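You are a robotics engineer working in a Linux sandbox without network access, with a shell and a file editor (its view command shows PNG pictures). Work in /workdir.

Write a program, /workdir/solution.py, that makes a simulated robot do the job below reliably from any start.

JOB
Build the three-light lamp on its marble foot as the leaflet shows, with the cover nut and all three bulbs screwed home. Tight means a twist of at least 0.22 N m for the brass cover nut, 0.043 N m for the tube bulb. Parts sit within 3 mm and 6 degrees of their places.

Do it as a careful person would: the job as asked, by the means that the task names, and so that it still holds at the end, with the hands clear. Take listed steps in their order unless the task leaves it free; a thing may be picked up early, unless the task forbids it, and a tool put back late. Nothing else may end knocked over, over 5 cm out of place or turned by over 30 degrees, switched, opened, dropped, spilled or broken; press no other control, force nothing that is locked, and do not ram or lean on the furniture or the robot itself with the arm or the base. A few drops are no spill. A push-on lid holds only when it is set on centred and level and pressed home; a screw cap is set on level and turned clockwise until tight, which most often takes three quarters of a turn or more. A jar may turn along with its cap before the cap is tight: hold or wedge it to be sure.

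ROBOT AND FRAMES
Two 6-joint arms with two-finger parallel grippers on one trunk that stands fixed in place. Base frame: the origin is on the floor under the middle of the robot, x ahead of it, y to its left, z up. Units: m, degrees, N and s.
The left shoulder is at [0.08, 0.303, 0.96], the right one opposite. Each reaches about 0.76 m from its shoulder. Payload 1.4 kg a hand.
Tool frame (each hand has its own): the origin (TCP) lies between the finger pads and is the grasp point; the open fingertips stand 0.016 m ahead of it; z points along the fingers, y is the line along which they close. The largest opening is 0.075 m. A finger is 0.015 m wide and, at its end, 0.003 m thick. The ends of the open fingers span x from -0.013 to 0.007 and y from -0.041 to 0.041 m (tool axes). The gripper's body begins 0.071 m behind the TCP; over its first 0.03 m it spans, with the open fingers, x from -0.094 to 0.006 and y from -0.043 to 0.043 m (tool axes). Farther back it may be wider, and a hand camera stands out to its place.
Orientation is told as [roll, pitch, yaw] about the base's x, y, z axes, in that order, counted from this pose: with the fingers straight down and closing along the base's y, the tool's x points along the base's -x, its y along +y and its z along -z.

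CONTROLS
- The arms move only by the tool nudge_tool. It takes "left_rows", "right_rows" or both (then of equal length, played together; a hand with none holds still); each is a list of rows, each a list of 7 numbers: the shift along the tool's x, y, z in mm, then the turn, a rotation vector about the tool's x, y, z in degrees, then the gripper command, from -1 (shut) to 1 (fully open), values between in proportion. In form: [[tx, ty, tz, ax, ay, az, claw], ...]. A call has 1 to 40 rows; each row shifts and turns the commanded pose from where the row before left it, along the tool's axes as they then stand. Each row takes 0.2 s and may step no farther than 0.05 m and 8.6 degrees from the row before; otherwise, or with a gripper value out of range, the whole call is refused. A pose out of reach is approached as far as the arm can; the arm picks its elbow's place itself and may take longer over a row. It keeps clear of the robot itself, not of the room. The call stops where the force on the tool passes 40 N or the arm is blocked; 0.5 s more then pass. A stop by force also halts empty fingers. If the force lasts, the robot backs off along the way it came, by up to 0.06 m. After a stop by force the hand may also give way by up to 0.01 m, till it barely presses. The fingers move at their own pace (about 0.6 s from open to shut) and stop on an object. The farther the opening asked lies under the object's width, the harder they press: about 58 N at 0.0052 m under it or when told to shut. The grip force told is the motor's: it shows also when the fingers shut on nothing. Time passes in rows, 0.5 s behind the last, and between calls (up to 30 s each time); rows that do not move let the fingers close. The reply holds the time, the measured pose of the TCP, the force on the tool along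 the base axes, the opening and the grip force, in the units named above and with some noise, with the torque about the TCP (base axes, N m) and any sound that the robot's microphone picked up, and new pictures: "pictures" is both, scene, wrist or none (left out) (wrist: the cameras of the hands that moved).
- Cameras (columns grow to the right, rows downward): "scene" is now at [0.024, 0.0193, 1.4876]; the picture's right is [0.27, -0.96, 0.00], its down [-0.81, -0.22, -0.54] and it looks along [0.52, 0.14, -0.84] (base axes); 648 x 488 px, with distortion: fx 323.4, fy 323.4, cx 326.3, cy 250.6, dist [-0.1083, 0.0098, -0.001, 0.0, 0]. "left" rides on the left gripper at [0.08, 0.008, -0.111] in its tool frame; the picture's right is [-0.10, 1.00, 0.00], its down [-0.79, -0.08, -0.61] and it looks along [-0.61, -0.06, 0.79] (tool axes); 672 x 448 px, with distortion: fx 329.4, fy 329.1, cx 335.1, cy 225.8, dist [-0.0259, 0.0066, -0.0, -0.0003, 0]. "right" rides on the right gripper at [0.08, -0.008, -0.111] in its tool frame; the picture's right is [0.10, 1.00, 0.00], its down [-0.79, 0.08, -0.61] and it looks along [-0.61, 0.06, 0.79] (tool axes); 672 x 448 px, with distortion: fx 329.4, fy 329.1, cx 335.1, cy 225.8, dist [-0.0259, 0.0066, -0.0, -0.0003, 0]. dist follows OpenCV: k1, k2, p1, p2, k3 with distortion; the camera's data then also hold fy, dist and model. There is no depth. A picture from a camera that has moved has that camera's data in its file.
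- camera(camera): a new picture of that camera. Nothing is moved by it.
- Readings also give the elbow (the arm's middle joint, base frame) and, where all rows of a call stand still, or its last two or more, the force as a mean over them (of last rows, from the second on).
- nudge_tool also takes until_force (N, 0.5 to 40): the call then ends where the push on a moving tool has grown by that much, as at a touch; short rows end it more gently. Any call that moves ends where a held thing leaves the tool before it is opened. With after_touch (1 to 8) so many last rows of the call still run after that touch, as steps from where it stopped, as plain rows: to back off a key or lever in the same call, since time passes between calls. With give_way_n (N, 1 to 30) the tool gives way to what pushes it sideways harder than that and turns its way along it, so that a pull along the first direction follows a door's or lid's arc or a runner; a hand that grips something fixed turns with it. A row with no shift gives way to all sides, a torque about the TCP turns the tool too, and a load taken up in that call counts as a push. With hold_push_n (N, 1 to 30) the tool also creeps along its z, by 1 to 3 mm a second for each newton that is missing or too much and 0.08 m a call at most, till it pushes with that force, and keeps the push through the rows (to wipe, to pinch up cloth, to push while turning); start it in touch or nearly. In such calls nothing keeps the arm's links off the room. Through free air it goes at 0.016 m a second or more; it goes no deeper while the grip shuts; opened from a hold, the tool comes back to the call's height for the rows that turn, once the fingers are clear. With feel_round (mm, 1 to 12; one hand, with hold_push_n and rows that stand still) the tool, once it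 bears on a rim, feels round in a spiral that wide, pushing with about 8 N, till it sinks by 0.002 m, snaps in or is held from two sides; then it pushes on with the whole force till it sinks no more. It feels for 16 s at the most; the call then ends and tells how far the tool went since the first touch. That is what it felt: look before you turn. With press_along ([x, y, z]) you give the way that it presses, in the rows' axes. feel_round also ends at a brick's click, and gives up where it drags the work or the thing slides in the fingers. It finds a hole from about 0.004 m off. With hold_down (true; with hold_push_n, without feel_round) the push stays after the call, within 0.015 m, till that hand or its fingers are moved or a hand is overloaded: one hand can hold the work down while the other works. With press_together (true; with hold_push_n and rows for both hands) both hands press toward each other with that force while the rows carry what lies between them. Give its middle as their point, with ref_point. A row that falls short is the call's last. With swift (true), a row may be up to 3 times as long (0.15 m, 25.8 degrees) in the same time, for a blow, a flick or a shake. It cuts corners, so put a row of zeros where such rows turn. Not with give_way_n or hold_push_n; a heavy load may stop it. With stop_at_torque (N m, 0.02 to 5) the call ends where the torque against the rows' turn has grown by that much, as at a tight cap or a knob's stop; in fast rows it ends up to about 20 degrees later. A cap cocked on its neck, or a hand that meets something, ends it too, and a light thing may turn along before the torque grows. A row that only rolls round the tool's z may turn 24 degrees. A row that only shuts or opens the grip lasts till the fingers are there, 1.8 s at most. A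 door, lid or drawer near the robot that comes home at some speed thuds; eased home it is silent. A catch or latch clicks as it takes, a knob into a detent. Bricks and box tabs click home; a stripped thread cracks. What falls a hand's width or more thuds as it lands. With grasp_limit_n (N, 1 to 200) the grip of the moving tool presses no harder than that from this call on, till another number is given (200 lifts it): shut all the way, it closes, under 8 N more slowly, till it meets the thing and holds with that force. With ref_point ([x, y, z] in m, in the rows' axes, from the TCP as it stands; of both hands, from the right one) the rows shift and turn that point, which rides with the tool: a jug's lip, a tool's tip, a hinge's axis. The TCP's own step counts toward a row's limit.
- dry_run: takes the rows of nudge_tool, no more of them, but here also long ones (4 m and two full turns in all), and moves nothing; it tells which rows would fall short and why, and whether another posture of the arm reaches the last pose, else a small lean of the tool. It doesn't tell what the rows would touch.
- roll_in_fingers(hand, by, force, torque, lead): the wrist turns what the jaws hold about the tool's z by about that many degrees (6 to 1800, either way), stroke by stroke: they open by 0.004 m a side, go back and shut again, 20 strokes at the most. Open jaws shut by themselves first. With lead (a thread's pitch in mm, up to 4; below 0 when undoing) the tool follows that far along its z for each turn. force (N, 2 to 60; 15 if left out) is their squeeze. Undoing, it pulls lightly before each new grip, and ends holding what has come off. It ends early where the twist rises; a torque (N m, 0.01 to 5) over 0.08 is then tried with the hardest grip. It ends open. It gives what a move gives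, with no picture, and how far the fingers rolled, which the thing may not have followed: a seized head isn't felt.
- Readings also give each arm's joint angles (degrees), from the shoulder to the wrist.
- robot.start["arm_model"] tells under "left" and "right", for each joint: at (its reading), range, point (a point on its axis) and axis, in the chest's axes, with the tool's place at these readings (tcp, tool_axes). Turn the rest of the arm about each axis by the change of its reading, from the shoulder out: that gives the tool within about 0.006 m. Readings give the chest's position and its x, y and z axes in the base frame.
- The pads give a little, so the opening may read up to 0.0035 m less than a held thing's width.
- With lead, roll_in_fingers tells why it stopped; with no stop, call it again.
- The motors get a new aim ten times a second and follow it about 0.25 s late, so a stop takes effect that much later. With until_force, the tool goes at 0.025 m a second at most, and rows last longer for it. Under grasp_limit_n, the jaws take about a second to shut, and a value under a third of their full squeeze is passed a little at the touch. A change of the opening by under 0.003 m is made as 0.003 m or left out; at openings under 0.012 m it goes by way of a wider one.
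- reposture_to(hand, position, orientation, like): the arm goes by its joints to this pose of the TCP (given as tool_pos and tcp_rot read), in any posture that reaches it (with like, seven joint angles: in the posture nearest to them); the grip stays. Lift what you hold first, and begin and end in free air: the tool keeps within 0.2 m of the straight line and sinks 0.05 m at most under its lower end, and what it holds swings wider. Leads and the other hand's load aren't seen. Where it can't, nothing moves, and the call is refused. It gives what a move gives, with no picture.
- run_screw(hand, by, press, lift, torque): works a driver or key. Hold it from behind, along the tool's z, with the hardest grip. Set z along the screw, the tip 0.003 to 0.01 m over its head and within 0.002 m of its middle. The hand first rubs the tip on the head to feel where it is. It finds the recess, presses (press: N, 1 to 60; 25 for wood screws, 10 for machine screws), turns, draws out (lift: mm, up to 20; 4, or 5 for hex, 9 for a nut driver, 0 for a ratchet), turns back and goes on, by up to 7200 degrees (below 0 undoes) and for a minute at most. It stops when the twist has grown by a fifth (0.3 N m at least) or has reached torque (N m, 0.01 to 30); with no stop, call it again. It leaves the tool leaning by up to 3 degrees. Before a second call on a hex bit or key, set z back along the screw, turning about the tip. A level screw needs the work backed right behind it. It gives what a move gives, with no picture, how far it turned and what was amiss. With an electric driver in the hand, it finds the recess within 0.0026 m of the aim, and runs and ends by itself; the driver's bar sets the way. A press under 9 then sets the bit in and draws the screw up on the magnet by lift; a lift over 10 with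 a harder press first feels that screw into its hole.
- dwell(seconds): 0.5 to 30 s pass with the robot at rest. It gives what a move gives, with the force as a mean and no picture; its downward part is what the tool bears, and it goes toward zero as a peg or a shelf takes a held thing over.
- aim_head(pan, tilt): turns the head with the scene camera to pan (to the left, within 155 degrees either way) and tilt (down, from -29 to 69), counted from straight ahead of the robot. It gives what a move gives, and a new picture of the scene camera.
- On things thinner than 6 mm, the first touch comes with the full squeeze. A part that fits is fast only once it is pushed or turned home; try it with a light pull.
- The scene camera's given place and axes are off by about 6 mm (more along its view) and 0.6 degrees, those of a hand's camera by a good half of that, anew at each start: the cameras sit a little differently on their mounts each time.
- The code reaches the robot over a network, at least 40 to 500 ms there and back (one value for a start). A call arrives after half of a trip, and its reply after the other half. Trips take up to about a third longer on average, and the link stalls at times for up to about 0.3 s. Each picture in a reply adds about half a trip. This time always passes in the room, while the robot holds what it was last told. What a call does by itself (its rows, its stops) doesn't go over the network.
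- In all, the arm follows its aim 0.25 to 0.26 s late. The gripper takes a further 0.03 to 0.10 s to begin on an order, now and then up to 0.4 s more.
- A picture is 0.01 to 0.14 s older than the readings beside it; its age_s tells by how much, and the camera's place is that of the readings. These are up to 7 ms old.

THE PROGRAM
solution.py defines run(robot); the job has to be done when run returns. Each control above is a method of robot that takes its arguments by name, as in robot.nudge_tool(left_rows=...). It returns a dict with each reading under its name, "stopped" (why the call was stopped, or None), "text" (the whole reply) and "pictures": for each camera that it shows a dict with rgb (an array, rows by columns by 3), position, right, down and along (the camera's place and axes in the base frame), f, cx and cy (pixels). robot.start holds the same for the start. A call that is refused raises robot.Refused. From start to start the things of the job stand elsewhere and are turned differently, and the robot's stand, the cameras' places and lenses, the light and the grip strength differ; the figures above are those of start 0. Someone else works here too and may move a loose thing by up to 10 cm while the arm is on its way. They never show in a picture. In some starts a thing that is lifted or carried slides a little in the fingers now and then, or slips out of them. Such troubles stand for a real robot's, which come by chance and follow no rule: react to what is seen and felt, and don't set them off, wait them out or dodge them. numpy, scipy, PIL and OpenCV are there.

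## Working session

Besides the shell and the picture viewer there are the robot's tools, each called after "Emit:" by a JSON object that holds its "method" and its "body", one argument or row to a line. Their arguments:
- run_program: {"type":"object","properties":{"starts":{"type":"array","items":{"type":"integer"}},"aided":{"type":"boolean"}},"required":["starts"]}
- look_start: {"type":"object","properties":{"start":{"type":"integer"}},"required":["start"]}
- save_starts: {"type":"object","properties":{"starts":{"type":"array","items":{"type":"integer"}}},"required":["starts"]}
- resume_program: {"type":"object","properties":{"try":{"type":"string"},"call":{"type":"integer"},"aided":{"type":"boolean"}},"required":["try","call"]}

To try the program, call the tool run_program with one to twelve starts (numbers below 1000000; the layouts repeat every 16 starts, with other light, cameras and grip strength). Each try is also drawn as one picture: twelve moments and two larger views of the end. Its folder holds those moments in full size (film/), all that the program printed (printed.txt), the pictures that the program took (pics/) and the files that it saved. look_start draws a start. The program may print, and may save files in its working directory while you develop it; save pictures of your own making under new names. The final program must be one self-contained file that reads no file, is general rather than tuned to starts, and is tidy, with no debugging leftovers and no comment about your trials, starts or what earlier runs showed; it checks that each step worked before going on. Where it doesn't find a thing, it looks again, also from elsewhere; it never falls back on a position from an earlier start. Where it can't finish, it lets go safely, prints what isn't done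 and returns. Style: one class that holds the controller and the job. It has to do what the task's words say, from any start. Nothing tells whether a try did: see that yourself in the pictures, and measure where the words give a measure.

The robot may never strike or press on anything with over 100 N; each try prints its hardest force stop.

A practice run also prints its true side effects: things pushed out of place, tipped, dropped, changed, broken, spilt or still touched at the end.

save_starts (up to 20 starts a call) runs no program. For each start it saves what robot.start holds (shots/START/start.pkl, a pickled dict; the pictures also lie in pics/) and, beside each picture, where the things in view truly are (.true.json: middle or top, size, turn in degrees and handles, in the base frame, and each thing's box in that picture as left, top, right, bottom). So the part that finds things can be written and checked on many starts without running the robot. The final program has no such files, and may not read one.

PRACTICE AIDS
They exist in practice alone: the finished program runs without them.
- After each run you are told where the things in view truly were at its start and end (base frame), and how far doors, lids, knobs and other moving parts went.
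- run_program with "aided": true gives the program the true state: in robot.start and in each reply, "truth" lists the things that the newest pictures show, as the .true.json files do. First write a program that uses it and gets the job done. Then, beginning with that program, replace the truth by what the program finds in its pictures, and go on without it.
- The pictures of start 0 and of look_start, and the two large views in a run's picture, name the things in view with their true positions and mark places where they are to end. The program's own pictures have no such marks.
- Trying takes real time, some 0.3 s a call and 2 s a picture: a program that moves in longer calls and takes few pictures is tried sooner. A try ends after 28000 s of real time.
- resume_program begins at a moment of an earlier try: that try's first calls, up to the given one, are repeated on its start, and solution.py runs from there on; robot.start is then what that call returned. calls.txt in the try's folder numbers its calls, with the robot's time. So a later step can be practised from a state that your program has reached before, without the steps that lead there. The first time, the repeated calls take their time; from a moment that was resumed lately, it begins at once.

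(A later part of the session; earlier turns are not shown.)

```bash
cd /workdir && cat src/e_plan.py
```

```text
    # ------------------------------------------------------------ planning

    def unseen_top(self):
        """How high the things may reach whose places aren't known."""
        tops = [TABLE + SHAPES[kind].corners[:, 2].max() for kind in self.missing()]
        tops += [carry(part.T, SHAPES[part.kind].corners)[:, 2].max() for part in self.lamp() if "foot" in self.missing()]
        return max(tops, default=0) + 0.015

    def room(self, hand=None, but=(), more=()):
        """What a hand has to keep clear of: things, clutter and, if the hand is named, the other arm and what is missing.

        After setbacks, it may pass closer."""
        things = self.shapes(*but, *[part for part in self.parts if part.hand and part.hand == hand]) + list(more)
        room = room_round(np.vstack([self.clutter] + [carry(T, shape.skin) for shape, T in things]), min(self.setbacks, 4) * MM)
        if hand:
            middles, radii = padded(*arm_balls(OTHER[hand], self.tool(OTHER[hand])[None], self.width(OTHER[hand])))
            radii[radii > 0.013] += 8 * MM
            room.balls, room.floor = list(zip(middles[0], radii)), self.unseen_top()
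        return room

    def strain(self, hand, tools):
        """The cost of standing near the ends of the joints, with a stretched elbow, or swung in close before the body."""
        errors = self.errors[hand]
        q, room = inverse(hand, shifted(inv(self.level) @ tools, -errors[13:16]), errors[:6])
        excess = [(18 * DEG - room) / 8, (62 * DEG - q[..., 2]) / 15, (np.abs(q[..., 0]) - 72 * DEG) / 12]
        return np.where(room > 4 * DEG, ((np.maximum(excess, 0) / DEG) ** 2).sum(0), np.inf)

    def reach_cost(self, hand, tools, opening, rise):
        """The cost of holding at tool poses, drawing back from them and rising from them."""
        cost = np.full(len(tools), np.inf)
        k = from_above(tools, opening)
        stations = [tools[k], tools[k] @ pose((0, 0, -BACK)), shifted(tools[k], rise * UP)]
        cost[k] = (np.max([self.strain(hand, T) for T in stations], 0)
                   + ((np.arccos(np.minimum(-tools[k, 2, 2], 1)) - 20 * DEG) / (25 * DEG)) ** 2 + (np.abs(tools[k, 2, 1]) / 0.25) ** 2)
        return cost

    def room_cost(self, hand, tools, opening, rise, room):
        stations = [tools @ pose((0, 0, -share * BACK)) for share in (0, 0.3, 1)]
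        stations += [shifted(tools, share * rise * UP) for share in (0.4, 1)]
        return crowding(np.min([hand_gaps(room, hand, T, opening) for T in stations], 0))

    def hold_costs(self, hand, kind, T, rise, room, building=False):
        """The cost of each of a thing's holds where it rests at T."""
        holds = HOLDS[kind]
        tools = T @ holds.T
        cost = self.reach_cost(hand, tools, holds.opening, rise) + holds.doubt
        cost[(cost > 12) | ~holds.clear | (building & ~holds.builds)] = np.inf
        if len(k := np.flatnonzero(np.isfinite(cost))):
            cost[k] += self.room_cost(hand, tools[k], holds.opening[k], rise, room)
        return cost + self.setbacks * self.dice.random(holds.family.max() + 1)[holds.family]

    def bare_room(self, things):
        """For each cell of the map, how far the table is bare round it."""
        covered = np.any([footprint(*thing) for thing in things], 0)
        return np.minimum(distance_to(~self.free) + 5 * MM, distance_to(covered))

    def free_spots(self, kind, rest, count, keep_off):
        """Poses, at random, at which a thing could rest on bare table with room round it, and their costs."""
        room = self.bare_room(keep_off)
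        cells = np.argwhere(room > 0.02)
        spots = MAP[tuple(cells[self.dice.integers(len(cells), size=count)].T)]
        poses = pose(np.c_[spots, 0 * spots[:, 0]], np.outer(self.dice.uniform(0, 2 * np.pi, count), UP)) @ rest
        gap = room[cells_at(carry(poses, thinned(SHAPES[kind].corners, 15 * MM)))].min(1)
        return poses, np.where(gap > 0.015, (np.maximum(0.04 - gap, 0) / 0.015) ** 2, np.inf)

    def free_holes(self, block, count):
        """Poses, at random, at which a bulb could stand in the block, and their costs."""
        poses = block.T @ pose(np.outer(self.dice.choice(HOLES, count) * MM, (1, 0, 0)) + 4 * MM * UP)
        taken = np.any([norm((poses - bulb.T)[:, :3, 3]) < 0.01 for bulb in self.loose("bulb")], 0)
        return poses @ SPINS[self.dice.integers(36, size=count)], np.where(taken, np.inf, 0)

    def draw(self, costs, count):
        odds = np.exp((costs.min() - costs) / 1.5)
        return self.dice.choice(len(costs), count, p=odds / odds.sum())

    def plan_relay(self, part, giver, starts, taker, ends, rest, count=30000):
        """The best way to set a thing down on the table, so that it can be taken on from there."""
        holds, ghosts = HOLDS[part.kind], lamp_at(self.site)
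        if part.kind == "bulb" and part.hand and holds.builds[part.hold_index] and self.loose("block"):
            poses, cost = self.free_holes(self.loose("block")[0], count)
        else:
            poses, cost = self.free_spots(part.kind, rest, count, self.shapes(part) + ghosts)
        i, j = self.draw(starts.costs, count), self.draw(ends + 99 * ~from_above(poses[0] @ holds.T, holds.opening), count)
        take = poses @ holds.T[j]
        if part.kind != "arm" and poses[0, 2, 2] < 0.9:       # lying, and rolled so that the hand is on top
            rolls = self.dice.normal(0, 15 * DEG, count) - np.arctan2(starts.T[i, 1, 2], starts.T[i, 0, 2])
            poses = poses @ pose(turn=np.outer(rolls, UP))
        give = poses @ starts.T[i]
        cost += starts.costs[i] + ends[j] + 2 * norm(poses[:, :2, 3] - part.T[:2, 3])
        k = np.isfinite(cost)
        cost[k] += (self.reach_cost(giver, give[k], starts.opening[i[k]], BACK)
                    + self.reach_cost(taker, take[k], holds.opening[j[k]], BACK))
        now, later = self.room(but=[part]), self.room(but=[part], more=ghosts)
        k, total = cheapest(cost, lambda k: self.room_cost(giver, give[k], starts.opening[i[k]], BACK, now)
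                            + self.room_cost(taker, take[k], holds.opening[j[k]], BACK, later))
        return Record(way="table", hand=giver, cost=total + 4, **{} if k is None else dict(hold=i[k], T=poses[k]))

    def plan_handover(self, part, giver, starts, ends, count=40000):
        """The best way to pass a thing to the other hand in the air, low over bare table."""
        holds, taker, dice = HOLDS[part.kind], OTHER[giver], self.dice
        i, j = self.draw(starts.costs, count), self.draw(ends, count)
        at = dice.uniform((0.24, -0.25, 0.84), (0.5, 0.25, 1.08), (count, 3))
        take = tool_pose(at, dice.uniform(-130, 30, count) * DEG * SIDE[taker], dice.uniform(0, 100, count) * DEG)
        take = take @ pose(turn=np.outer(dice.normal(0, 25 * DEG, count), UP))
        poses = take @ inv(holds.T)[j]
        give = poses @ starts.T[i]
        cost = starts.costs[i] + ends[j] + 10 * (at[:, 2] - 0.84) + 2 * (1 + take[:, 2, 2]) ** 2
        cost += (np.maximum(0.06 - self.bare_room(self.shapes(part))[cells_at(at)], 0) / 0.04) ** 2 + 3 * ~self.free[cells_at(at)]
        cost += np.where((give[:, :3, 2] * take[:, :3, 2]).sum(1) < 0.4, 0, np.inf)
        for hand, tools in ((giver, give), (taker, take)):
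            for back in (0, BACK):
                k = np.isfinite(cost)
                cost[k] += self.strain(hand, tools[k] @ pose((0, 0, -back))) / 2
        room = self.room(but=[part])

        def further(k):
            ways = []
            for hand, tools, shut, wide in ((giver, give[k], starts.width[i[k]], starts.opening[i[k]]),
                                            (taker, take[k], holds.width[j[k]], holds.opening[j[k]])):
                stages = [(0, shut), (0, (shut + wide) / 2), *[(back, wide) for back in (0, 0.012, 0.03, BACK)]]
                ways.append([padded(*arm_balls(hand, tools @ pose((0, 0, -back)), opening)) for back, opening in stages])
            pairs = [(ways[0][0], arm) for arm in ways[1]] + [(arm, ways[1][0]) for arm in ways[0][1:]]
            apart = np.min([(norm(a[:, :, None] - b[:, None]) - ra[:, None] - rb).min((1, 2)) for (a, ra), (b, rb) in pairs], 0)
            clear = np.min([np.minimum(gaps(room, a, r), (a[..., 2] - r).min(1) - TABLE) for a, r in ways[0][2:] + ways[1][2:]], 0)
            return crowding(apart) + crowding(clear - 0.005)

        k, total = cheapest(cost, further)
        return Record(way="air", hand=giver, cost=total + 4,
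                      **{} if k is None else dict(hold=i[k], T=poses[k], next_hold=j[k]))

    def start_holds(self, part):
        """For each hand that could take a thing, or has it: the holds to start from."""
        holds, starts = HOLDS[part.kind], {}
        if part.hand:
            k = np.array([part.hold_index])
            return {part.hand: Record(T=part.hold[None], costs=np.zeros(1), width=holds.width[k], opening=holds.opening[k], index=k)}
        room = self.room(but=[part])
        for hand in HANDS:
            costs = self.hold_costs(hand, part.kind, part.T, BACK, room)
            if len(k := np.flatnonzero(np.isfinite(costs))):
                starts[hand] = Record(T=holds.T[k], costs=costs[k], width=holds.width[k], opening=holds.opening[k], index=k)
        return starts

    def end_holds(self, part, seat):
        """For each hand that reaches a seat: what each hold costs there."""
        holds, room, ends = HOLDS[part.kind], self.room(but=[part]), {}
        for hand in HANDS:
            costs = self.hold_costs(hand, part.kind, seat, SEATS[part.kind][1] * MM + 0.03, room, building=True)
            costs += 12 * max(SIDE[OTHER[hand]] * seat[1, 0] * (part.kind == "arm"), 0) ** 2     # it would block the other's view
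            best = np.full(holds.family.max() + 1, np.inf)
            np.minimum.at(best, holds.family, costs)
            if np.isfinite(best).any():
                ends[hand] = best[holds.family]
        return ends

    def plan_relays(self, part, starts, ends):
        """Ways to stand a thing on the table or, failing that, to lay it so that it can be stood up from there."""
        holds, (usual, *fallen) = HOLDS[part.kind], all_rests(part.kind)
        if part.kind == "bulb":
            ends = dict.fromkeys(HANDS, np.where(holds.passes | holds.builds, 5.0, np.inf))
        legs = [self.plan_relay(part, giver, starts[giver], taker, ends[taker], usual) for giver in starts for taker in ends]
        if not any(np.isfinite(leg.cost) for leg in legs):
            ends = np.where(holds.clear & from_above(usual @ holds.T, holds.opening) & (np.abs(holds.tilt - 30 * DEG) < 31 * DEG),
                            8 + holds.doubt, np.inf)
            legs = [self.plan_relay(part, giver, starts[giver], taker, ends, rest)
                    for giver in starts for taker in HANDS for rest in fallen if rest[2, 2] > -0.9]
        return legs

    def best_leg(self, legs, starts):
        leg = min(legs, key=lambda leg: leg.cost, default=Record(cost=np.inf))
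        if np.isfinite(leg.cost):
            leg.hold = starts[leg.hand].index[leg.hold]
        return leg

    def best_turn(self, part, seat):
        """The turn on its seat, among those that a held part's shape allows, at which the hand has it easiest; its cost."""
        turns, rise = SPINS[::{"arm": 36, "hub": 12}.get(part.kind, 1)], SEATS[part.kind][1] * MM + 0.03
        tools, opening = seat @ turns @ part.hold, np.full(len(turns), HOLDS[part.kind].opening[part.hold_index])
        room = self.room(but=[part])
        k, cost = cheapest(self.reach_cost(part.hand, tools, opening, rise),
                           lambda k: self.room_cost(part.hand, tools[k], opening[k], rise, room))
        return turns[k or 0], cost

    def plan_move(self, part, seat, ends, detours):
        """The first leg of the best way to bring a thing to its seat."""
        starts, legs = self.start_holds(part), []
        for hand in HANDS if not part.hand or part.firm else ():
            if hand in starts and hand in ends:
                costs = starts[hand].costs + ends[hand][starts[hand].index]
                if part.hand:
                    costs[0] = self.best_turn(part, seat)[1] / 2 if HOLDS[part.kind].builds[part.hold_index] else np.inf
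                legs.append(Record(way="direct", hand=hand, cost=costs.min(), hold=costs.argmin()))
            if detours and hand in starts and OTHER[hand] in ends and part.T[2, 2] < 0.9:
                legs.append(self.plan_handover(part, hand, starts[hand], ends[OTHER[hand]]))
        if detours and min([leg.cost for leg in legs] + [np.inf]) > 6 + 3 * (part.kind == "bulb"):
            legs += self.plan_relays(part, starts, ends)
        return self.best_leg(legs, starts)

    def plan_route(self, hand, start, end):
        """Stations between which the hand can swing, with what it holds, clear of everything."""
        room, opening = self.room(hand), self.opening[hand] or self.width(hand)
        load = [carry(inv(part.hold), thinned(SHAPES[part.kind].skin, 0.012)) for part in self.parts if part.hand == hand]

        def gap(tools):
            found = [hand_gaps(room, hand, tools, opening), finger_height(tools, opening)]
            for points in load:
                points = carry(tools, points)
                found += [gaps(room, points, 2 * MM), points[..., 2].min(1) - TABLE]
            return np.min(found, 0)

        ends = inverse(hand, np.array([start, end]))[0]
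        end_gaps = gap(np.array([start, end]))
        for margin, count, spread in ((0.028, 40, 0.1), (0.016, 80, 0.14), (0.006, 120, 0.14), (0.004, 300, 0.1)):
            stations = forward(hand, ends[0] + self.dice.uniform(-0.3, 1.3, (count, 1)).clip(0, 1) * (ends[1] - ends[0]))[0]
            stations = shifted(stations, self.dice.normal(0, spread / 2, (count, 3)) * (1, 1, 0)
                               + np.outer(self.dice.uniform(0, 1.5 * spread, count), UP))
            stations = stations @ pose(turn=np.outer(self.dice.uniform(0, 3 * spread, count), (0, -1, 0)))
            over_table = distance_to(~self.free)[cells_at(stations[:, :3, 3])] > (margin if load and margin > 0.01 else -1)
            stations = stations[np.isfinite(self.strain(hand, stations)) & over_table]
            stations = np.array([start, end, *stations[gap(stations) > margin]] if len(stations) else [start, end])
            q = inverse(hand, stations)[0]
            lengths = norm((q[:, None] - q) * (0.4, 0.35, 0.3, 0.2, 0.15, 0.08)) + 0.03
            checked = set()
            for _ in range(150):
                before = sparse.csgraph.dijkstra(lengths, indices=1, return_predecessors=True)[1]
                path = [0]
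                while path[-1] > 1 or len(path) == 1:
                    path.append(before[path[-1]])
                if path[-1] < 0:
                    break
                for a, b in set(zip(path, path[1:])) - checked:
                    tools = forward(hand, np.linspace(q[a], q[b], int(lengths[a, b] / 0.012) + 2))[0]
                    need = end_gaps[:, None] - 2 * MM + 0.25 * norm(tools[:, :3, 3] - stations[:2, None, :3, 3])
                    if (gap(tools) < np.minimum(need.min(0), margin)).any():
                        lengths[a, b] = lengths[b, a] = 0
                        break
                    checked.add((a, b))
                else:
                    return list(stations[path[1:]])
        raise Setback(f"no free way for the {hand} hand")

    def plan_site(self):
        """The pose of the foot, turned as the hub is to be, at which both hands reach the lamp best."""
        foot, holds = self.loose("foot")[0], HOLDS["bulb"]
        tools, reaches = holds.T[holds.builds], np.arange(0.15, 0.72, 0.02)
        spots = np.vstack([foot.T[:2, 3], np.mgrid[0.34:0.47:0.01, -0.08:0.19:0.01].reshape(2, -1).T])
        spot, yaw = (a.ravel() for a in np.mgrid[:len(spots), 0:120:10])
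        sites = pose(np.c_[spots[spot], np.full(len(spot), TABLE)], np.outer(yaw * DEG, UP))
        axes = np.stack([seat_on(sites, "arm", stack)[:, :2, 3] for stack in range(3)] + [spots[spot]], 1)
        cost = 2.0 * (spot > 0)
        for hand in HANDS:
            way = np.array([0.8, -0.6 * SIDE[hand], 0])
            ease = [self.reach_cost(hand, shifted(tools, shoulder(hand) + reach * way - 0.075 * UP), 0.04 + 0 * tools[:, 0, 0],
                                    0.08).min() for reach in reaches]
            cost += 2 * np.interp(norm(axes - shoulder(hand)[:2]), reaches, np.minimum(ease, 4)).sum(1)
        cells = cells_at(axes)
        edge = distance_to(~self.free | footprint(SHAPES["block"], self.loose("block")[0].T) if self.loose("block") else ~self.free)
        cost += np.where((edge[cells][:, STEM] > 0.07) | (spot == 0), 0, np.inf)
        cost += ((np.maximum(0.07 - cKDTree(self.clutter[self.clutter[:, 2] > TABLE + 0.06, :2]).query(axes)[0], 0) / 0.02) ** 2).sum(1)
        for part in self.parts:
            if part.kind in SEATS:
                gap = distance_to(footprint(SHAPES[part.kind], part.T))[cells]
                late = part.kind not in ("column", "hub")
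                cost += 1.5 * ((gap[:, STEM] < 0.08) & (spot > 0) | late & (gap.min(1) < 0.04))
        self.say("site", sites[cost.argmin()][:2, 3], yaw[cost.argmin()], cost.min(), cost[spot == 0].min())  #D
        return sites[cost.argmin()]

    def in_the_way(self, part):
        """Whether a loose part stands where the foot is to go, or couldn't be taken once the lamp has grown."""
        foot = self.loose("foot")[0]
        gap = norm(carry(part.T, SHAPES[part.kind].spots)[:, :2] - self.site[:2, 3]).min()
        if gap > 0.22:
            return False
        if gap < 0.078 and norm(foot.T[:3, 3] - self.site[:3, 3]) > 0.012:
            return True
        kinds = [*SEATS, None]
        lamp = lamp_at(self.site, kinds[kinds.index(part.kind) + (COUNTS[part.kind] > 1)])
        earlier = [other for other in self.parts if other.kind in kinds[:kinds.index(part.kind)]]
        room = self.room(but=[part, foot, *earlier], more=lamp)
        return min(self.hold_costs(hand, part.kind, part.T, BACK, room, part.kind != "bulb").min() for hand in HANDS) > 4

    def plan_view(self, hand, point, rise, distance, bearings, subjects=(), busy=(), count=6000):
        """A pose from which a hand's camera sees a point, from about that far and that steeply, and across the bearings."""
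        dice = self.dice
        bearing, rises = dice.uniform(-np.pi, np.pi, count), rise + dice.uniform(-12, 35, count) * DEG
        distances = distance + 0.24 * dice.random(count) ** 1.5
        eyes = point + distances[:, None] * np.c_[-np.cos(rises) * np.cos(bearing), -np.cos(rises) * np.sin(bearing), np.sin(rises)]
        aside, below = dice.uniform(-25, 25, count) * DEG, dice.uniform(16, 32, count) * DEG
        tools = tool_pose(eyes, bearing + aside, np.pi / 2 - rises - below) @ pose(-CAMERA)
        cost = (self.strain(hand, tools) + ((distances - distance) / 0.07) ** 2 + ((rises - rise) / (20 * DEG)) ** 2
                + sum(6 * np.cos(bearing - other) ** 2 for other in bearings) + (aside / (30 * DEG)) ** 2)
        room = self.room(hand)
        for T in busy:
            middles, radii = padded(*arm_balls(OTHER[hand], T[None], WIDE), 0.025)
            room.balls += list(zip(middles[0], radii))
        things = self.shapes(*subjects) + hand_shapes(self.tool(OTHER[hand]), self.width(OTHER[hand]))
        probes = point + np.array([(x, y, z) for x, y in ((16, 0), (-16, 0), (0, 16), (0, -16)) for z in (-20, -5, 15)]) * MM

        def further(k):
            cost = crowding(hand_gaps(room, hand, tools[k], WIDE) - 0.012)
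            return [c + 16 * hidden(eyes[n], probes, things).mean() if c < 6 else np.inf for n, c in zip(k, cost)]

        k, total = cheapest(cost, further, 3000)
        self.say("view", hand, total, None if k is None else (bearing[k] / DEG, rises[k] / DEG, distances[k] * 100))  #D
        return Record(cost=total, **{} if k is None else dict(T=tools[k], bearing=bearing[k]))

    def plan_push(self, hand, part, count=20000):
        """The best stroke of the nearly shut fingers that pushes a thing towards open table, or tips it if it is on its head."""
        dice, room, skin = self.dice, self.room(but=[part]), carry(part.T, SHAPES[part.kind].skin)
        middle, ways = carry(part.T, SHAPES[part.kind].centre), SPINS[:, :3, 0]
        passing = np.array([gaps(room, thinned(skin, 0.01) + share * PUSH * ways[:, None], 0) for share in (0, 0.15, 0.3, 0.5, 0.8)])
        costs = (np.maximum(0.08 - self.bare_room(self.shapes(part))[cells_at(middle + PUSH * ways)], 0) / 0.03) ** 2
        costs[passing.min(0) < np.minimum(passing[0], room.slack + 6 * MM) - 2.5 * MM] = np.inf
        if part.T[2, 2] < -0.9:
            middle[2] = skin[:, 2].max() - 5 * MM
        pick, aside = dice.integers(len(ways), size=count), dice.uniform(-np.pi, np.pi, count)
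        tips = middle - ways[pick] * dice.uniform(0.01, 0.07, (count, 1)) - np.outer(dice.uniform(-5, 12, count) * MM, UP)
        starts = tool_pose(tips, pick * 10 * DEG + aside, dice.uniform(0, 75, count) * DEG) @ pose((0, 0, -0.011))
        ends, own = shifted(starts, PUSH * ways[pick]), room_round(skin)
        cost = np.where(finger_height(starts, NARROW) > 2.5 * MM, costs[pick] + np.sin(aside) ** 2, np.inf)
        for tools in (starts, ends):
            k = np.isfinite(cost)
            cost[k] += np.maximum(self.strain(hand, tools[k]), self.strain(hand, tools[k] @ pose((0, 0, -BACK))))

        def further(k):
            coming = [starts[k] @ pose((0, 0, -share * BACK)) for share in (0, 0.15, 0.4, 1)]
            going = [starts[k] + share * (ends - starts)[k] for share in (0.3, 0.6, 1)] + [ends[k] @ pose((0, 0, -BACK))]
            behind = np.min([hand_gaps(own, hand, tools, NARROW) for tools in coming], 0) > 3 * MM
            meets = gaps(own, carry(going[0], both_fingers(FINGER_BALLS[:5, :3], NARROW)), 3.5 * MM) < 0
            return crowding(behind * meets * np.min([hand_gaps(room, hand, tools, NARROW) for tools in coming + going], 0))

        k, total = cheapest(cost, further, 2000)
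        return Record(hand=hand, cost=total, **{} if k is None else dict(start=starts[k], end=ends[k]))

    def plan_strokes(self, part):
        """The hand, the first hold and the angle of the best stroke that turns a part clockwise."""
        holds, room, strokes = HOLDS[part.kind], self.room(but=[part]), []
        middle = shifted(self.seat(part.kind, part.stack), THREADS[part.kind].start / 2 * MM * UP)
        for hand in HANDS:
            costs = self.hold_costs(hand, part.kind, middle, 0.02, room, building=True) + (holds.tilt / (25 * DEG)) ** 2
            worst = costs = costs.reshape(-1, 36)
            for steps in range(1, 17):
                worst = np.maximum(worst, np.roll(costs, steps, 1))
                if steps >= 4:
                    strokes.append((worst.min() + 70 / steps, hand, worst.argmin(), steps))
        cost, hand, index, steps = min(strokes)
        self.say("strokes", hand, cost, holds.tilt[index] / DEG, steps)  #D
        if not np.isfinite(cost):
            raise Setback(f"no room to turn the {part.kind}")
        return hand, holds.T[index], steps * 10 * DEG
```

```bash
cd /workdir && python tmp/pp.py 043_start140 286-311 3; cat src/g_hand.py
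```

```text
6

    # ------------------------------------------------------------ taking and putting

    def close_on(self, part, hand, index, check):
        """Brings an open hand to a hold and shuts it. `check` finds the thing anew in a picture."""
        holds = HOLDS[part.kind]
        self.travel(hand, part.T @ holds.T[index] @ pose((0, 0, -BACK)), holds.opening[index], pictures="wrist")
        check(part, self.view(hand))
        self.settle(hand, part.T @ holds.T[index] @ pose((0, 0, -0.025)))
        check(part, self.look(hand))
        tool = part.T @ holds.T[index]
        self.glide(hand, tool, step=0.008)
        if norm(self.tool(hand)[:3, 3] - tool[:3, 3]) > 7.5 * MM:
            raise Setback(f"the fingers met something beside the {part.kind}")
        width = self.grip(hand, 0, SQUEEZE[part.kind])
        self.say("gripped", part.kind, hand, holds.tilt[index] / DEG, (inv(tool) @ self.tool(hand))[:3, 3] / MM,  #D
                 (width - holds.width[index]) / MM, self.reply[f"{hand}_grasp_force"])  #D
        return -6 * MM < width - holds.width[index] < 4.5 * MM

    def attach(self, part, hand, index):
        hold = inv(part.T) @ self.tool(hand)
        part.hold = hold @ pose((0, (inv(hold) @ HOLDS[part.kind].T[index])[1, 3], 0))
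        part.hand, part.hold_index, part.width, part.firm = hand, index, self.width(hand), True

    def take(self, part, hand, index):
        """Picks a thing up from where it rests."""
        self.park(OTHER[hand])
        if not self.close_on(part, hand, index, self.check_resting):
            self.lose(part, "wasn't between the fingers")
        self.attach(part, hand, index)
        self.glide(hand, shifted(self.goal(hand), (BACK + DROOP.get(part.kind, 0)) * UP), step=0.015, pictures="wrist")
        self.rebase(hand)
        self.check_firm(part, self.view(hand))

    def draw_back(self, hand, opening, **options):
        self.grip(hand, opening)
        self.glide(hand, self.goal(hand) @ pose((0, 0, -BACK)), step=0.02, **options)

    def set_down(self, part, T):
        hand = part.hand
        self.travel(hand, shifted(T, 0.04 * UP) @ part.hold, pictures="wrist")
        self.check_hold(part, self.view(hand))
        self.settle(hand, shifted(T, 0.014 * UP) @ part.hold)
        self.glide(hand, shifted(T, -(4 * MM + DROOP.get(part.kind, 0)) * UP) @ part.hold, step=0.004)
        self.say("set down", (part.T - T)[:3, 3] / MM, turn_between(T, part.T) / DEG, self.reply[f"{hand}_force"])  #D
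        part.hand, part.T = None, shifted(T, (part.T - T)[:3, 3] * (1, 1, 0))
        self.draw_back(hand, HOLDS[part.kind].opening[part.hold_index], pictures="wrist")
        self.check_resting(part, self.view(hand))

    def hand_over(self, part, leg):
        giver, taker = part.hand, OTHER[part.hand]

        def check(part, view):
            self.check_grip(giver)
            self.check_hold(part, view)

        self.travel(giver, leg.T @ part.hold, pictures="wrist")
        self.check_firm(part, self.view(giver))
        if not self.close_on(part, taker, leg.next_hold, check):
            raise Setback(f"the {taker} hand missed the {part.kind}")
        opening = HOLDS[part.kind].opening[part.hold_index]
        self.attach(part, taker, leg.next_hold)
        self.draw_back(giver, opening)
        self.check_hold(part, self.look(taker))
        self.park(giver)

    def push_away(self, part):
        push = min((self.plan_push(hand, part) for hand in HANDS), key=lambda push: push.cost)
        self.say("push", push.hand, push.cost)  #D
        if push.cost < 10:
            self.park(OTHER[push.hand])
            self.travel(push.hand, push.start @ pose((0, 0, -BACK)), NARROW, pictures="wrist")
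            self.check_resting(part, self.view(push.hand))
            self.settle(push.hand, push.start @ pose((0, 0, -0.025)))
            self.glide(push.hand, push.start, push.end, step=0.008)
            part.T = shifted(part.T, (push.end - push.start)[:3, 3])

    def over(self, part, seat, height, aside=(0, 0)):
        """The tool's pose that has a held part so high over a seat, which is given from the foot."""
        return self.site @ seat @ pose((*aside, height)) @ part.hold

    def miss(self, part, seat):
        """Where a held part's mouth is, from where it is when seated."""
        mouth = mouth_of(part.kind)
        return carry(inv(self.site @ seat) @ part.T, mouth) - mouth

    def watch(self, part, stack, seat, across):
        """Takes the empty hand to where its camera sees a held part over its seat, across a direction."""
        helper, entry = OTHER[part.hand], SEATS[part.kind][1] * MM
        busy = [self.over(part, seat, height) @ pose((0, 0, -back)) for height, back in ((entry, 0), (0, 0), (0, BACK))]
        plan = self.plan_view(helper, carry(self.site @ seat, mouth_of(part.kind) + entry * UP), 22 * DEG, 0.19,
                              [np.arctan2(across[1], across[0])], [part, *self.stacked(stack)], busy)
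        if np.isfinite(plan.cost):
            with suppress(Setback):
                self.travel(helper, plan.T, WIDE)

    def line_up(self, part, stack, seat):
        """Brings a held part's mouth just over the top of a stack, by views from two sides."""
        hand, entry = part.hand, SEATS[part.kind][1] * MM
        doubt, sure = np.diag([3.5 * MM, 3.5 * MM, 2.5 * MM]) ** 2, False
        across = carry(part.T, mouth_of(part.kind)) - carry(self.tool(hand), CAMERA)
        self.settle(hand, self.over(part, seat, entry + 0.01))
        for look in range(4):
            if not sure:
                self.watch(part, stack, seat, across)
            self.check_firm(part, view := self.look(hand))
            views = [view, self.look_across(part)]
            if not look:
                self.follow_lamp(views)
            for view in views:
                doubt = self.sight(part, stack, view, doubt)
            spreads, ways = np.linalg.eigh(doubt[:2, :2])
            sure, across = spreads[1] < (0.8 * MM) ** 2 or look > 1, ways[:, 1]
            self.say("miss", self.miss(part, seat) / MM, sure)  #D
            near = norm(self.miss(part, seat)[:2]) < 5 * MM
            if sure or not near:
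                self.settle(hand, self.over(part, seat, entry + (4 if sure else 10) * MM))
                doubt = doubt + (0.3 * MM) ** 2 * np.eye(3)
            if sure and near:
                return

    def lower(self, part, seat, depth, press, step):
        """Lowers a held part, feeling round if it stops early. True if a picture shows it under that depth."""
        hand, turns = part.hand, np.arange(24) * 55 * DEG
        spiral = np.linspace(1.5, 4.5, 24)[:, None] * MM * np.c_[np.cos(turns), np.sin(turns)]
        for feel in (False, True):
            poses, top = [self.goal(hand)], self.miss(part, seat)[2]
            if feel:
                poses += [self.over(part, seat, top + MM)] + [self.over(part, seat, top - 3.5 * MM, at) for at in spiral]
                poses += [self.over(part, seat, top - 4 * MM)]
            poses += self.line(poses[-1], self.over(part, seat, depth - press), step)
            self.play({hand: poses[1:]}, pictures="wrist")
            self.check_hold(part, self.view(hand))
            self.say("felt" if feel else "lowered", (self.miss(part, seat) - depth * UP) / MM, self.reply[f"{hand}_force"])  #D
            if not part.firm or self.miss(part, seat)[2] < depth:
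                return part.firm
        return False

    def make_way(self, hand, T):
        """Takes the other hand off, if the robot would hold this one back from T for it."""
        step = inv(self.aim[hand]) @ self.in_motor_terms(hand, T)
        row = [*step[:3, 3] / MM, *turn_between(np.eye(4), step) / DEG, 1]
        if "other arm" in self.robot.dry_run(**{f"{hand}_rows": [[float(value) for value in row]]})["text"]:
            self.say("make way")  #D
            self.park(OTHER[hand])

    def mount(self, part, stack):
        """Lowers a held part onto its seat, and lets go once it is seen there."""
        hand, kind = part.hand, part.kind
        entry, stop = SEATS[kind][1] * MM, first_perch(kind)[2, 3] * (kind in THREADS)
        for attempt in range(3):
            turn, cost = self.best_turn(part, self.seat(kind, stack))
            if not np.isfinite(cost):
                raise Setback(f"the {kind} can't be brought to its seat as it is held")
            if not attempt:
                seat = seat_on(np.eye(4), kind, stack) @ turn
                self.travel(hand, self.over(part, seat, entry + 0.025))
            self.line_up(part, STEM if kind == "arm" else stack, seat)
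            self.make_way(hand, self.over(part, seat, stop - 0.02))
            if self.lower(part, seat, entry - 4 * MM, 6 * MM, 3 * MM) and self.lower(part, seat, stop + 4 * MM, 9 * MM, 7 * MM):
                break
            self.look(OTHER[hand])  #D
            self.glide(hand, self.over(part, seat, entry + 0.012), step=0.008)
        else:
            if self.setbacks and kind != "bulb":        # it may sit otherwise in the fingers than is thought
                self.clear(part)
                self.lose(part, "doesn't go on, and is to be taken anew")
            raise Setback(f"the {kind} doesn't go on")
        part.stack, part.tight, part.perch = stack, kind not in THREADS, first_perch(kind)
        part.hand, part.T = None, self.seat(kind, stack) @ part.perch
        self.draw_back(hand, HOLDS[kind].opening[part.hold_index], pictures="wrist")
        self.check_seat(part, [self.view(hand), self.look(OTHER[hand])])

    def tighten(self, part):
        """Turns a nut or a bulb clockwise, stroke by stroke, till it is seen home and goes no farther."""
        thread, (hand, hold, sweep) = THREADS[part.kind], self.plan_strokes(part)
        width = GRIPS[part.kind][0][1] * MM
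        opening, lowest, stops, idle, beyond = width + 18 * MM, np.inf, 0, 0, 0

        def at(angle, press=0.0):
            return self.seat(part.kind, part.stack) @ upright(0, 0, part.perch[2, 3] - press * MM, -angle) @ hold

        self.park(OTHER[hand])
        self.travel(hand, at(0) @ pose((0, 0, -BACK)), opening, pictures="wrist")
        self.check_seat(part, [self.view(hand)])
        self.settle(hand, at(0) @ pose((0, 0, -0.025)))
        self.glide(hand, at(0), step=0.008, pictures="wrist")
        while True:
            height = self.check_seat(part, [self.view(hand)])
            home = height < thread.home * MM
            if height < lowest - 0.7 * MM:
                lowest, idle = height, 0
            part.tight = home and (stops >= 2 or beyond > thread.slip)
            if part.tight or stops > 3 or idle > 720 * DEG:
                break
            self.play({hand: [at(0), 0.0]}, grasp_limit_n=thread.squeeze)
            if abs(self.width(hand) - width) > 4 * MM:
                raise Setback(f"the {part.kind} isn't between the fingers")
            angles = np.linspace(0, sweep, int(sweep / (8 * DEG)) + 2)[1:]
            free = self.play({hand: [at(angle, thread.press * min(1, angle / (25 * DEG))) for angle in angles] + [at(sweep)]},
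                             stop_at_torque=thread.twist)
            angle = -turn_between(at(0), self.tool(hand))[2]
            stops, idle, beyond = 0 if free else stops + 1, idle + max(angle, 20 * DEG), home * (beyond + angle)
            self.say("stroke", angle / DEG, stops, self.width(hand) / MM, (self.tool(hand) - at(angle))[:3, 3] / MM, self.reply[f"{hand}_force"], self.reply[f"{hand}_moment"] @ UP * 100)  #D
            self.grip(hand, opening)
            self.say("opened", (self.tool(hand) - at(angle))[:3, 3] / MM)  #D
            back = [at(share * angle) for share in 1 - eased(int(abs(angle) / (14 * DEG)) + 2)]
            self.play({hand: back + back[-1:]}, swift=True, pictures="wrist")
            self.say("back", (self.tool(hand) - at(0))[:3, 3] / MM)  #D
        self.draw_back(hand, opening)
        if not part.tight:
            raise Setback(f"the {part.kind} doesn't come tight")
```

View /workdir/tmp/a.png

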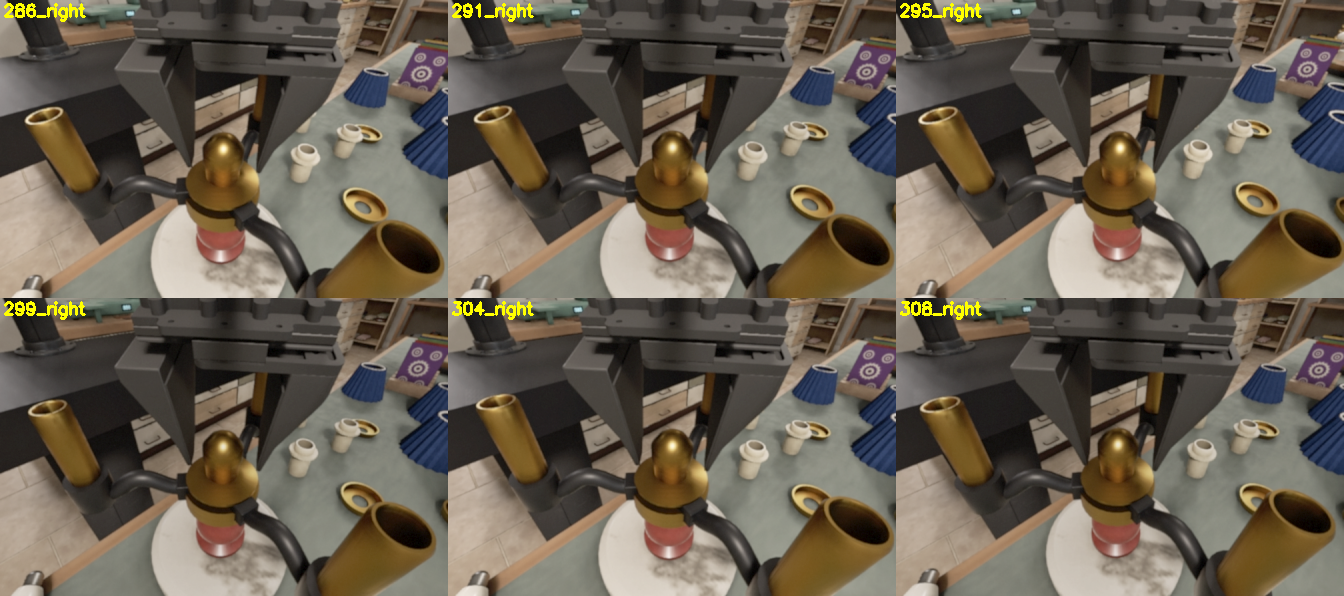

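View /workdir/runs/043_start140/film.png

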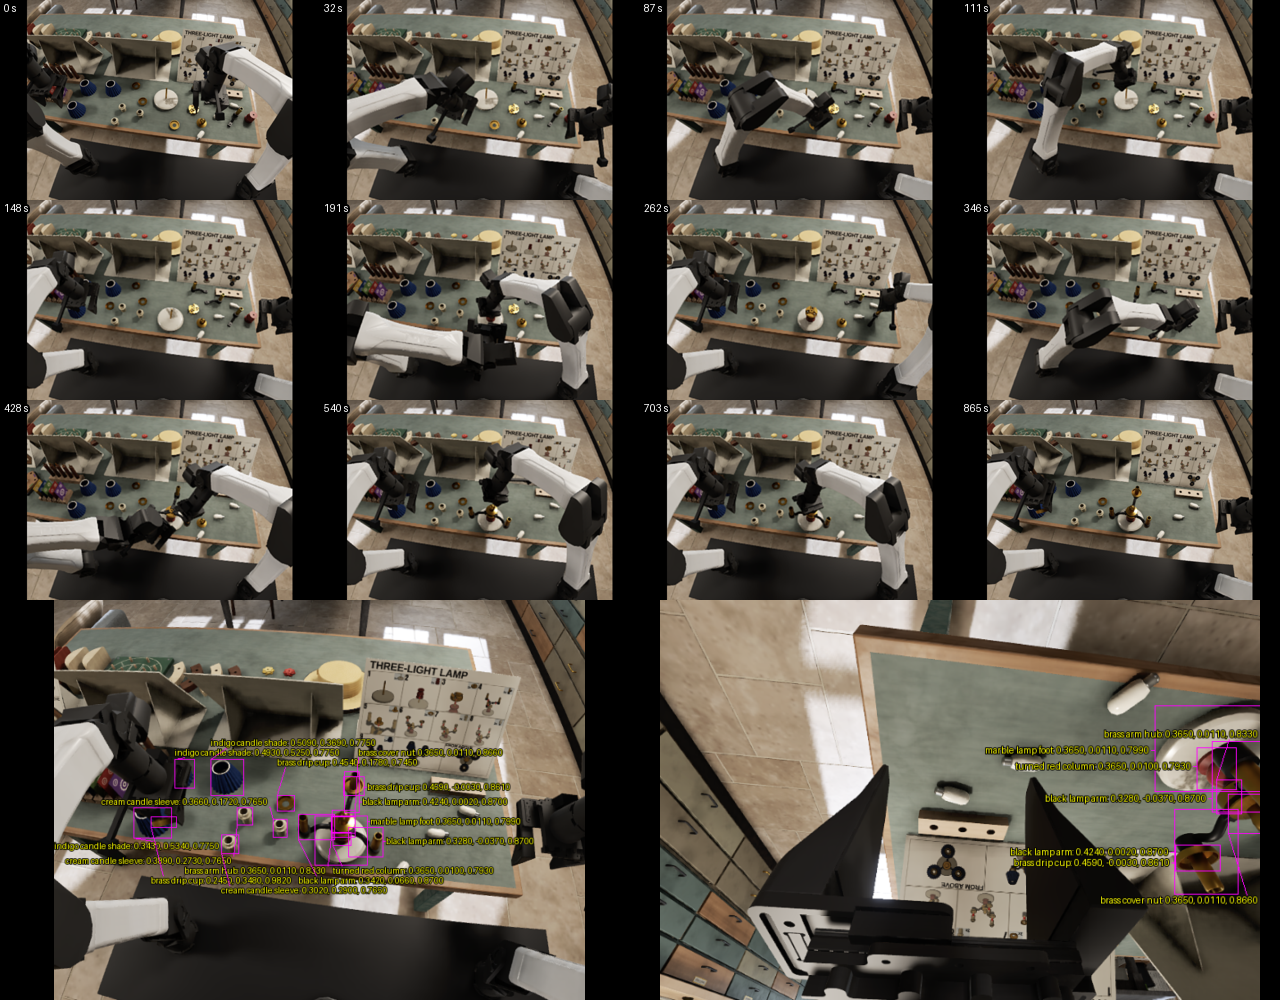

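```bash
cd /workdir && cat src/f_skill.py
```

```text
    # ------------------------------------------------------------ keeping track of things

    def lamp(self, but=None):
        return [part for part in self.parts if part.stack is not None and part is not but]

    def stacked(self, stack, but=None):
        return [part for part in self.lamp(but) if part.stack == stack]

    def mounted(self, kind, stack):
        return next((part for part in self.stacked(stack) if part.kind == kind), None)

    def seat(self, kind, stack):
        return seat_on(self.site, kind, stack)

    def move_lamp(self, move):
        self.site, nut = move @ self.site, self.mounted("nut", STEM)
        for part in self.lamp():
            if nut and part.kind == "arm":      # the nut's last turn lifts the arms
                part.perch = between(np.eye(4), HANGING, 0 if nut.tight else np.clip(nut.perch[2, 3] / (1.3 * MM) - 0.5, 0, 1))
            part.T = self.seat(part.kind, part.stack) @ part.perch

    def fit_parts(self, views, parts, free, start=np.eye(4)):
        """The move that lays some of the lamp's parts on what the views show."""
        shape = joined([(SHAPES[part.kind], part.T) for part in parts])
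        others = [(SHAPES[part.kind], (np.eye(4) if part.stack is None else start) @ part.T)
                  for part in self.parts if not any(part is member for member in parts)]
        found = search(views, shape, start, free, others)
        self.show(views, shape, found, others, f"parts{len(parts)}")  #D
        return found

    def follow_lamp(self, views, but=None):
        """Finds where the lamp now stands: work on it may have shifted or turned it."""
        self.move_lamp(upright(*self.site[:2, 3], TABLE, yaw_of(self.site)) @ inv(self.site))
        parts, middle = self.lamp(but), self.site[:3, 3]
        keyed, tries = any(part.kind in SYMMETRY for part in parts), []
        free = freedom(middle, np.diag([3, 3, 1.5]) * MM, [2 * keyed * DEG * UP])
        for view, yaw in [(view, 0) for view in views] + [(views[-1], yaw) for yaw in range(-60, 60, 8) if keyed]:
            tries.append(self.fit_parts([view], parts, free, turned(np.eye(4), yaw * DEG * UP, middle)))
            if not yaw and tries[-1].share > 0.45 and tries[-1].length > 150:
                break
        found = max(tries, key=lambda found: found.share * min(found.length, 150))
        self.say("lamp", (carry(found.T, middle) - middle) / MM, yaw_of(found.T) / DEG, found.share, len(tries))  #D
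        if found.share < 0.33:
            self.lose(self.mounted("foot", STEM), "isn't where it was")
        self.move_lamp(found.T)

    def fit_stack(self, view, stack, but=None, shifts=np.diag([2, 2, 1.2]) * MM):
        parts = self.stacked(stack, but)
        keyed = any(part.kind in SYMMETRY for part in parts)
        return self.fit_parts([view], parts, freedom(self.seat("foot", stack)[:3, 3], shifts, np.diag([0.6, 0.6, 1.5 * keyed]) * DEG))

    def fit_held(self, views, part, slack=1.0, move=np.eye(4)):
        tool, T = self.tool(part.hand), move @ part.T
        axes = slack * tool[:3, :3].T
        turns = list(axes * np.array([[1.2], [3], [1.2]]) * DEG) + [3 * DEG * T[:3, 2]] * (part.kind in SYMMETRY)
        free = freedom(tool[:3, 3], axes * np.array([[2], [0.8], [2]]) * MM, turns)
        found = search(views, SHAPES[part.kind], T, free, self.shapes(part))
        self.show(views, SHAPES[part.kind], found, self.shapes(part), f"held {part.kind}")  #D
        return found

    def fit_near(self, view, parts, move, point):
        """Makes a move of some parts exact round a point."""
        shape = joined([(SHAPES[part.kind], move @ part.T) for part in parts], point, 0.034)
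        found = fit([view], shape, np.eye(4), freedom(point, 0.5 * MM * np.eye(3), 0.5 * DEG * np.eye(3)), self.shapes(*parts), reach=1.6)
        shape.corners = shape.spots  #D
        self.show([view], shape, found, self.shapes(*parts), "near")  #D
        return found.T @ move

    def note_hold(self, part, T):
        self.say("hold moved", part.kind, (inv(self.tool(part.hand)) @ T)[:3, 3] / MM - inv(part.hold)[:3, 3] / MM,  #D
                 turn_between(part.T, T) @ self.tool(part.hand)[:3, :3] / DEG)  #D
        part.T, part.hold = T, inv(T) @ self.tool(part.hand)

    def look_across(self, part):
        """The empty hand's view of a held part, set so that it shows the part where the holding hand has it."""
        view, shape = self.look(OTHER[part.hand]), SHAPES[part.kind]
        middle = carry(part.T, shape.middle)
        across = linalg.null_space([middle - view.T[:3, 3]]).T
        found = search([view], shape, part.T, freedom(middle, 3 * MM * across, 0.7 * DEG * np.eye(3)), self.shapes(part))
        self.show([view], shape, found, self.shapes(part), "across")  #D
        return self.placed(view, shifted(view.T, middle - carry(found.T, shape.middle))) if found.share > 0.35 else view

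    def sight(self, part, stack, view, doubt):
        """Places the lamp by how a view shows it under a held part, which tells little along the line of sight.

        Takes and returns the covariance of the lamp's place."""
        mouth, shifts = mouth_of(part.kind), np.linalg.cholesky(doubt + MM ** 2 * np.eye(3)).T
        below, held = self.fit_stack(view, stack, shifts=shifts), self.fit_held([view], part)
        if min(below.share, held.share) < 0.35 or min(below.length, held.length) < 100:
            return doubt
        point, at = carry(part.T, mouth), carry(held.T, mouth)
        stand = self.fit_near(view, self.stacked(stack), below.T, at - 0.01 * UP)
        seen = carry(inv(stand) @ self.fit_near(view, [part], held.T @ inv(part.T), at + 0.005 * UP) @ part.T, mouth)
        free = np.vstack([below.free, held.free])
        free = np.vstack([free[:, :3] + np.cross(free[:, 3:], point), 7 * MM * unit(point - view.T[:3, 3]), 0.2 * MM * np.eye(3)])
        gain = doubt @ np.linalg.inv(doubt + free.T @ free)
        self.move_lamp(pose(gain @ (point - seen)))
        self.say("sight", view.hand, (point - seen) / MM, gain @ (point - seen) / MM, np.sqrt(np.linalg.eigvalsh((doubt - gain @ doubt)[:2, :2])) / MM)  #D
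        return doubt - gain @ doubt

    def held(self, hand):
        return next((part for part in self.parts if part.hand == hand), None)

    def lose(self, part, why):
        """Strikes a thing off the list, to be looked for."""
        self.strike_off(part)
        self.traces.append(part.T[:3, 3])
        raise Setback(f"the {part.kind} {why}")

    def check_grip(self, hand):
        if (part := self.held(hand)) and self.width(hand) < min(0.6 * part.width, part.width - 5 * MM):
            self.lose(part, "slipped out of the fingers")

    def check_hold(self, part, view):
        """Finds how a thing now sits in the fingers. The hold is firm if it is seen about where it was taken."""
        self.check_grip(part.hand)
        tool, needed = self.tool(part.hand), 0.39 if part.kind == "bulb" else 0.5
        fits = [self.fit_held([view], part)]
        if fits[0].share < 0.55:
            fits.append(self.fit_held([view], part, 3))
        if likeliest(fits).share < needed:
            down = tool[:3, 1] * tool[2, 1] - UP
            fits += [self.fit_held([view], part, 2, turned(pose(slide * MM * down), swing * DEG * tool[:3, 1], tool[:3, 3]))
                     for slide in (0, 12, 24) for swing in (0, -20, 20)]
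        if (found := likeliest(fits)).share > 0.35:
            self.note_hold(part, found.T)
        part.firm = found.share > needed and norm((part.hold - HOLDS[part.kind].T[part.hold_index])[:3, 3]) < 14 * MM

    def check_firm(self, part, view):
        self.check_hold(part, view)
        if not part.firm:
            raise Setback(f"the {part.kind} has shifted in the fingers")

    def check_resting(self, part, view):
        """Finds how a thing now rests where it was last seen."""
        others = self.shapes(part)
        found = locate([view], part.kind, part.T, 3 * MM, others, any_yaw=part.kind == "bulb")
        self.show([view], SHAPES[part.kind], found, others, f"rest {part.kind}")  #D
        self.say("rests", part.kind, (found.T - part.T)[:3, 3] / MM)  #D
        if found.share < 0.42:
            self.lose(part, "isn't where it was")
        turn, part.T = norm(turn_between(part.T, found.T)), found.T
        if turn > 30 * DEG:
            raise Setback(f"the {part.kind} lies otherwise than was thought")

    def fit_seated(self, part, views, lean=0.0):
        """A mounted part's pose over its seat, by the view that shows it best."""
        tries = []
        for view in views:
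            below = self.fit_stack(view, STEM if part.kind == "arm" else part.stack, but=part).T
            others = [(SHAPES[other.kind], below @ other.T) for other in self.lamp(part)]
            free = freedom(carry(below @ part.T, mouth_of(part.kind)), np.diag([1.5, 1.5, 2.5 + 15 * lean]) * MM,
                           np.diag([lean, lean, 2 * DEG * (part.kind in SYMMETRY)]))
            found = search([view], SHAPES[part.kind], below @ part.T, free, others)
            self.show([view], SHAPES[part.kind], found, others, "seated")  #D
            found.T = inv(below @ self.seat(part.kind, part.stack)) @ found.T
            self.say("seated", found.T[:3, 3] / MM, lean_of(found.T) / DEG, found.share, round(found.length))  #D
            tries.append(found)
        return max(tries, key=lambda found: found.share * min(found.length, 300) ** 0.5)

    def check_seat(self, part, views):
        """Makes sure that a part sits where it was put. Returns how far a screwed part has still to go."""
        self.follow_lamp(views, but=part)
        found = self.fit_seated(part, views)
        if found.share < 0.45:
            found = max(found, self.fit_seated(part, views, 10 * DEG), key=lambda found: found.share)
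        if found.share < 0.35:
            self.lose(part, "isn't on its seat")
        height = found.T[2, 3]
        if height - first_perch(part.kind)[2, 3] > 4.5 * MM or lean_of(found.T) > 8 * DEG:
            part.T, part.stack = self.seat(part.kind, part.stack) @ found.T, None
            raise Setback(f"the {part.kind} isn't down on its seat")
        if part.kind in THREADS:
            part.perch = pose(height * UP)
        return height

    def add_mounted(self, kind, stack):
        """Looks whether a lost part has come down on its seat."""
        part = Record(kind=kind, hand=None, stack=stack, cleared=True, tight=kind not in THREADS, perch=first_perch(kind))
        part.T = self.seat(kind, stack) @ part.perch
        if views := self.look_at(carry(part.T, SHAPES[kind].middle), 25 * DEG, 0.2, 2):
            self.follow_lamp(views)
            part.T = self.seat(kind, stack) @ part.perch
            if any((found := self.fit_seated(part, views, lean)).share > 0.55 and found.length > 100 for lean in (0, 10 * DEG)):
                self.parts.append(part)
                self.check_seat(part, views)

    def look_at(self, point, rise, distance, looks):
        """Views of a point from several sides, by the hands that are empty."""
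        views, bearings = [], []
        for _ in range(looks):
            plans = {hand: self.plan_view(hand, point, rise, distance, bearings) for hand in HANDS if not self.held(hand)}
            hand = min(plans, key=lambda hand: plans[hand].cost + 4 * (point[1] * SIDE[hand] < 0))
            if np.isfinite(plans[hand].cost):
                bearings.append(plans[hand].bearing)
                with suppress(Setback):
                    self.travel(hand, plans[hand].T, WIDE, pictures="wrist")
                    views.append(self.view(hand))
        return views

    def seek(self, kinds):
        """Looks for what is missing, till those kinds are found: where it was last, on its seat, then all over the table."""
        near = [np.r_[trace[:2], TABLE] for trace in self.traces]
        spots = [np.array([x, y, TABLE]) for y in np.arange(-0.4, 0.8, 0.16) for x in (0.28, 0.46)]
        views, self.traces = [], []
        for points, looks in ((near, 3), (spots, 1)):
            views += [view for point in points for view in self.look_at(point, 45 * DEG, 0.27, looks)]
            if not views:
                continue
            distance = np.min([norm(MAP - point[:2]) for point in points], 0)
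            self.refit(views, distance < 0.13)
            self.add_missing(views, self.region & (distance < 0.22), all_rests)
            if points is near and self.mounted("foot", STEM):
                kind, stack = self.open_places()[0]
                if kind in self.missing() and not self.mounted(kind, stack):
                    self.add_mounted(kind, stack)
            self.add_missing(views, self.region & (distance < 0.22), leaning_rests)
            self.refit(views, distance < 0.13, lean=6 * DEG)
            self.map_clutter()
            if not self.missing().keys() & kinds:
                return
        raise Setback(f"can't find {', '.join(self.missing())}")
```

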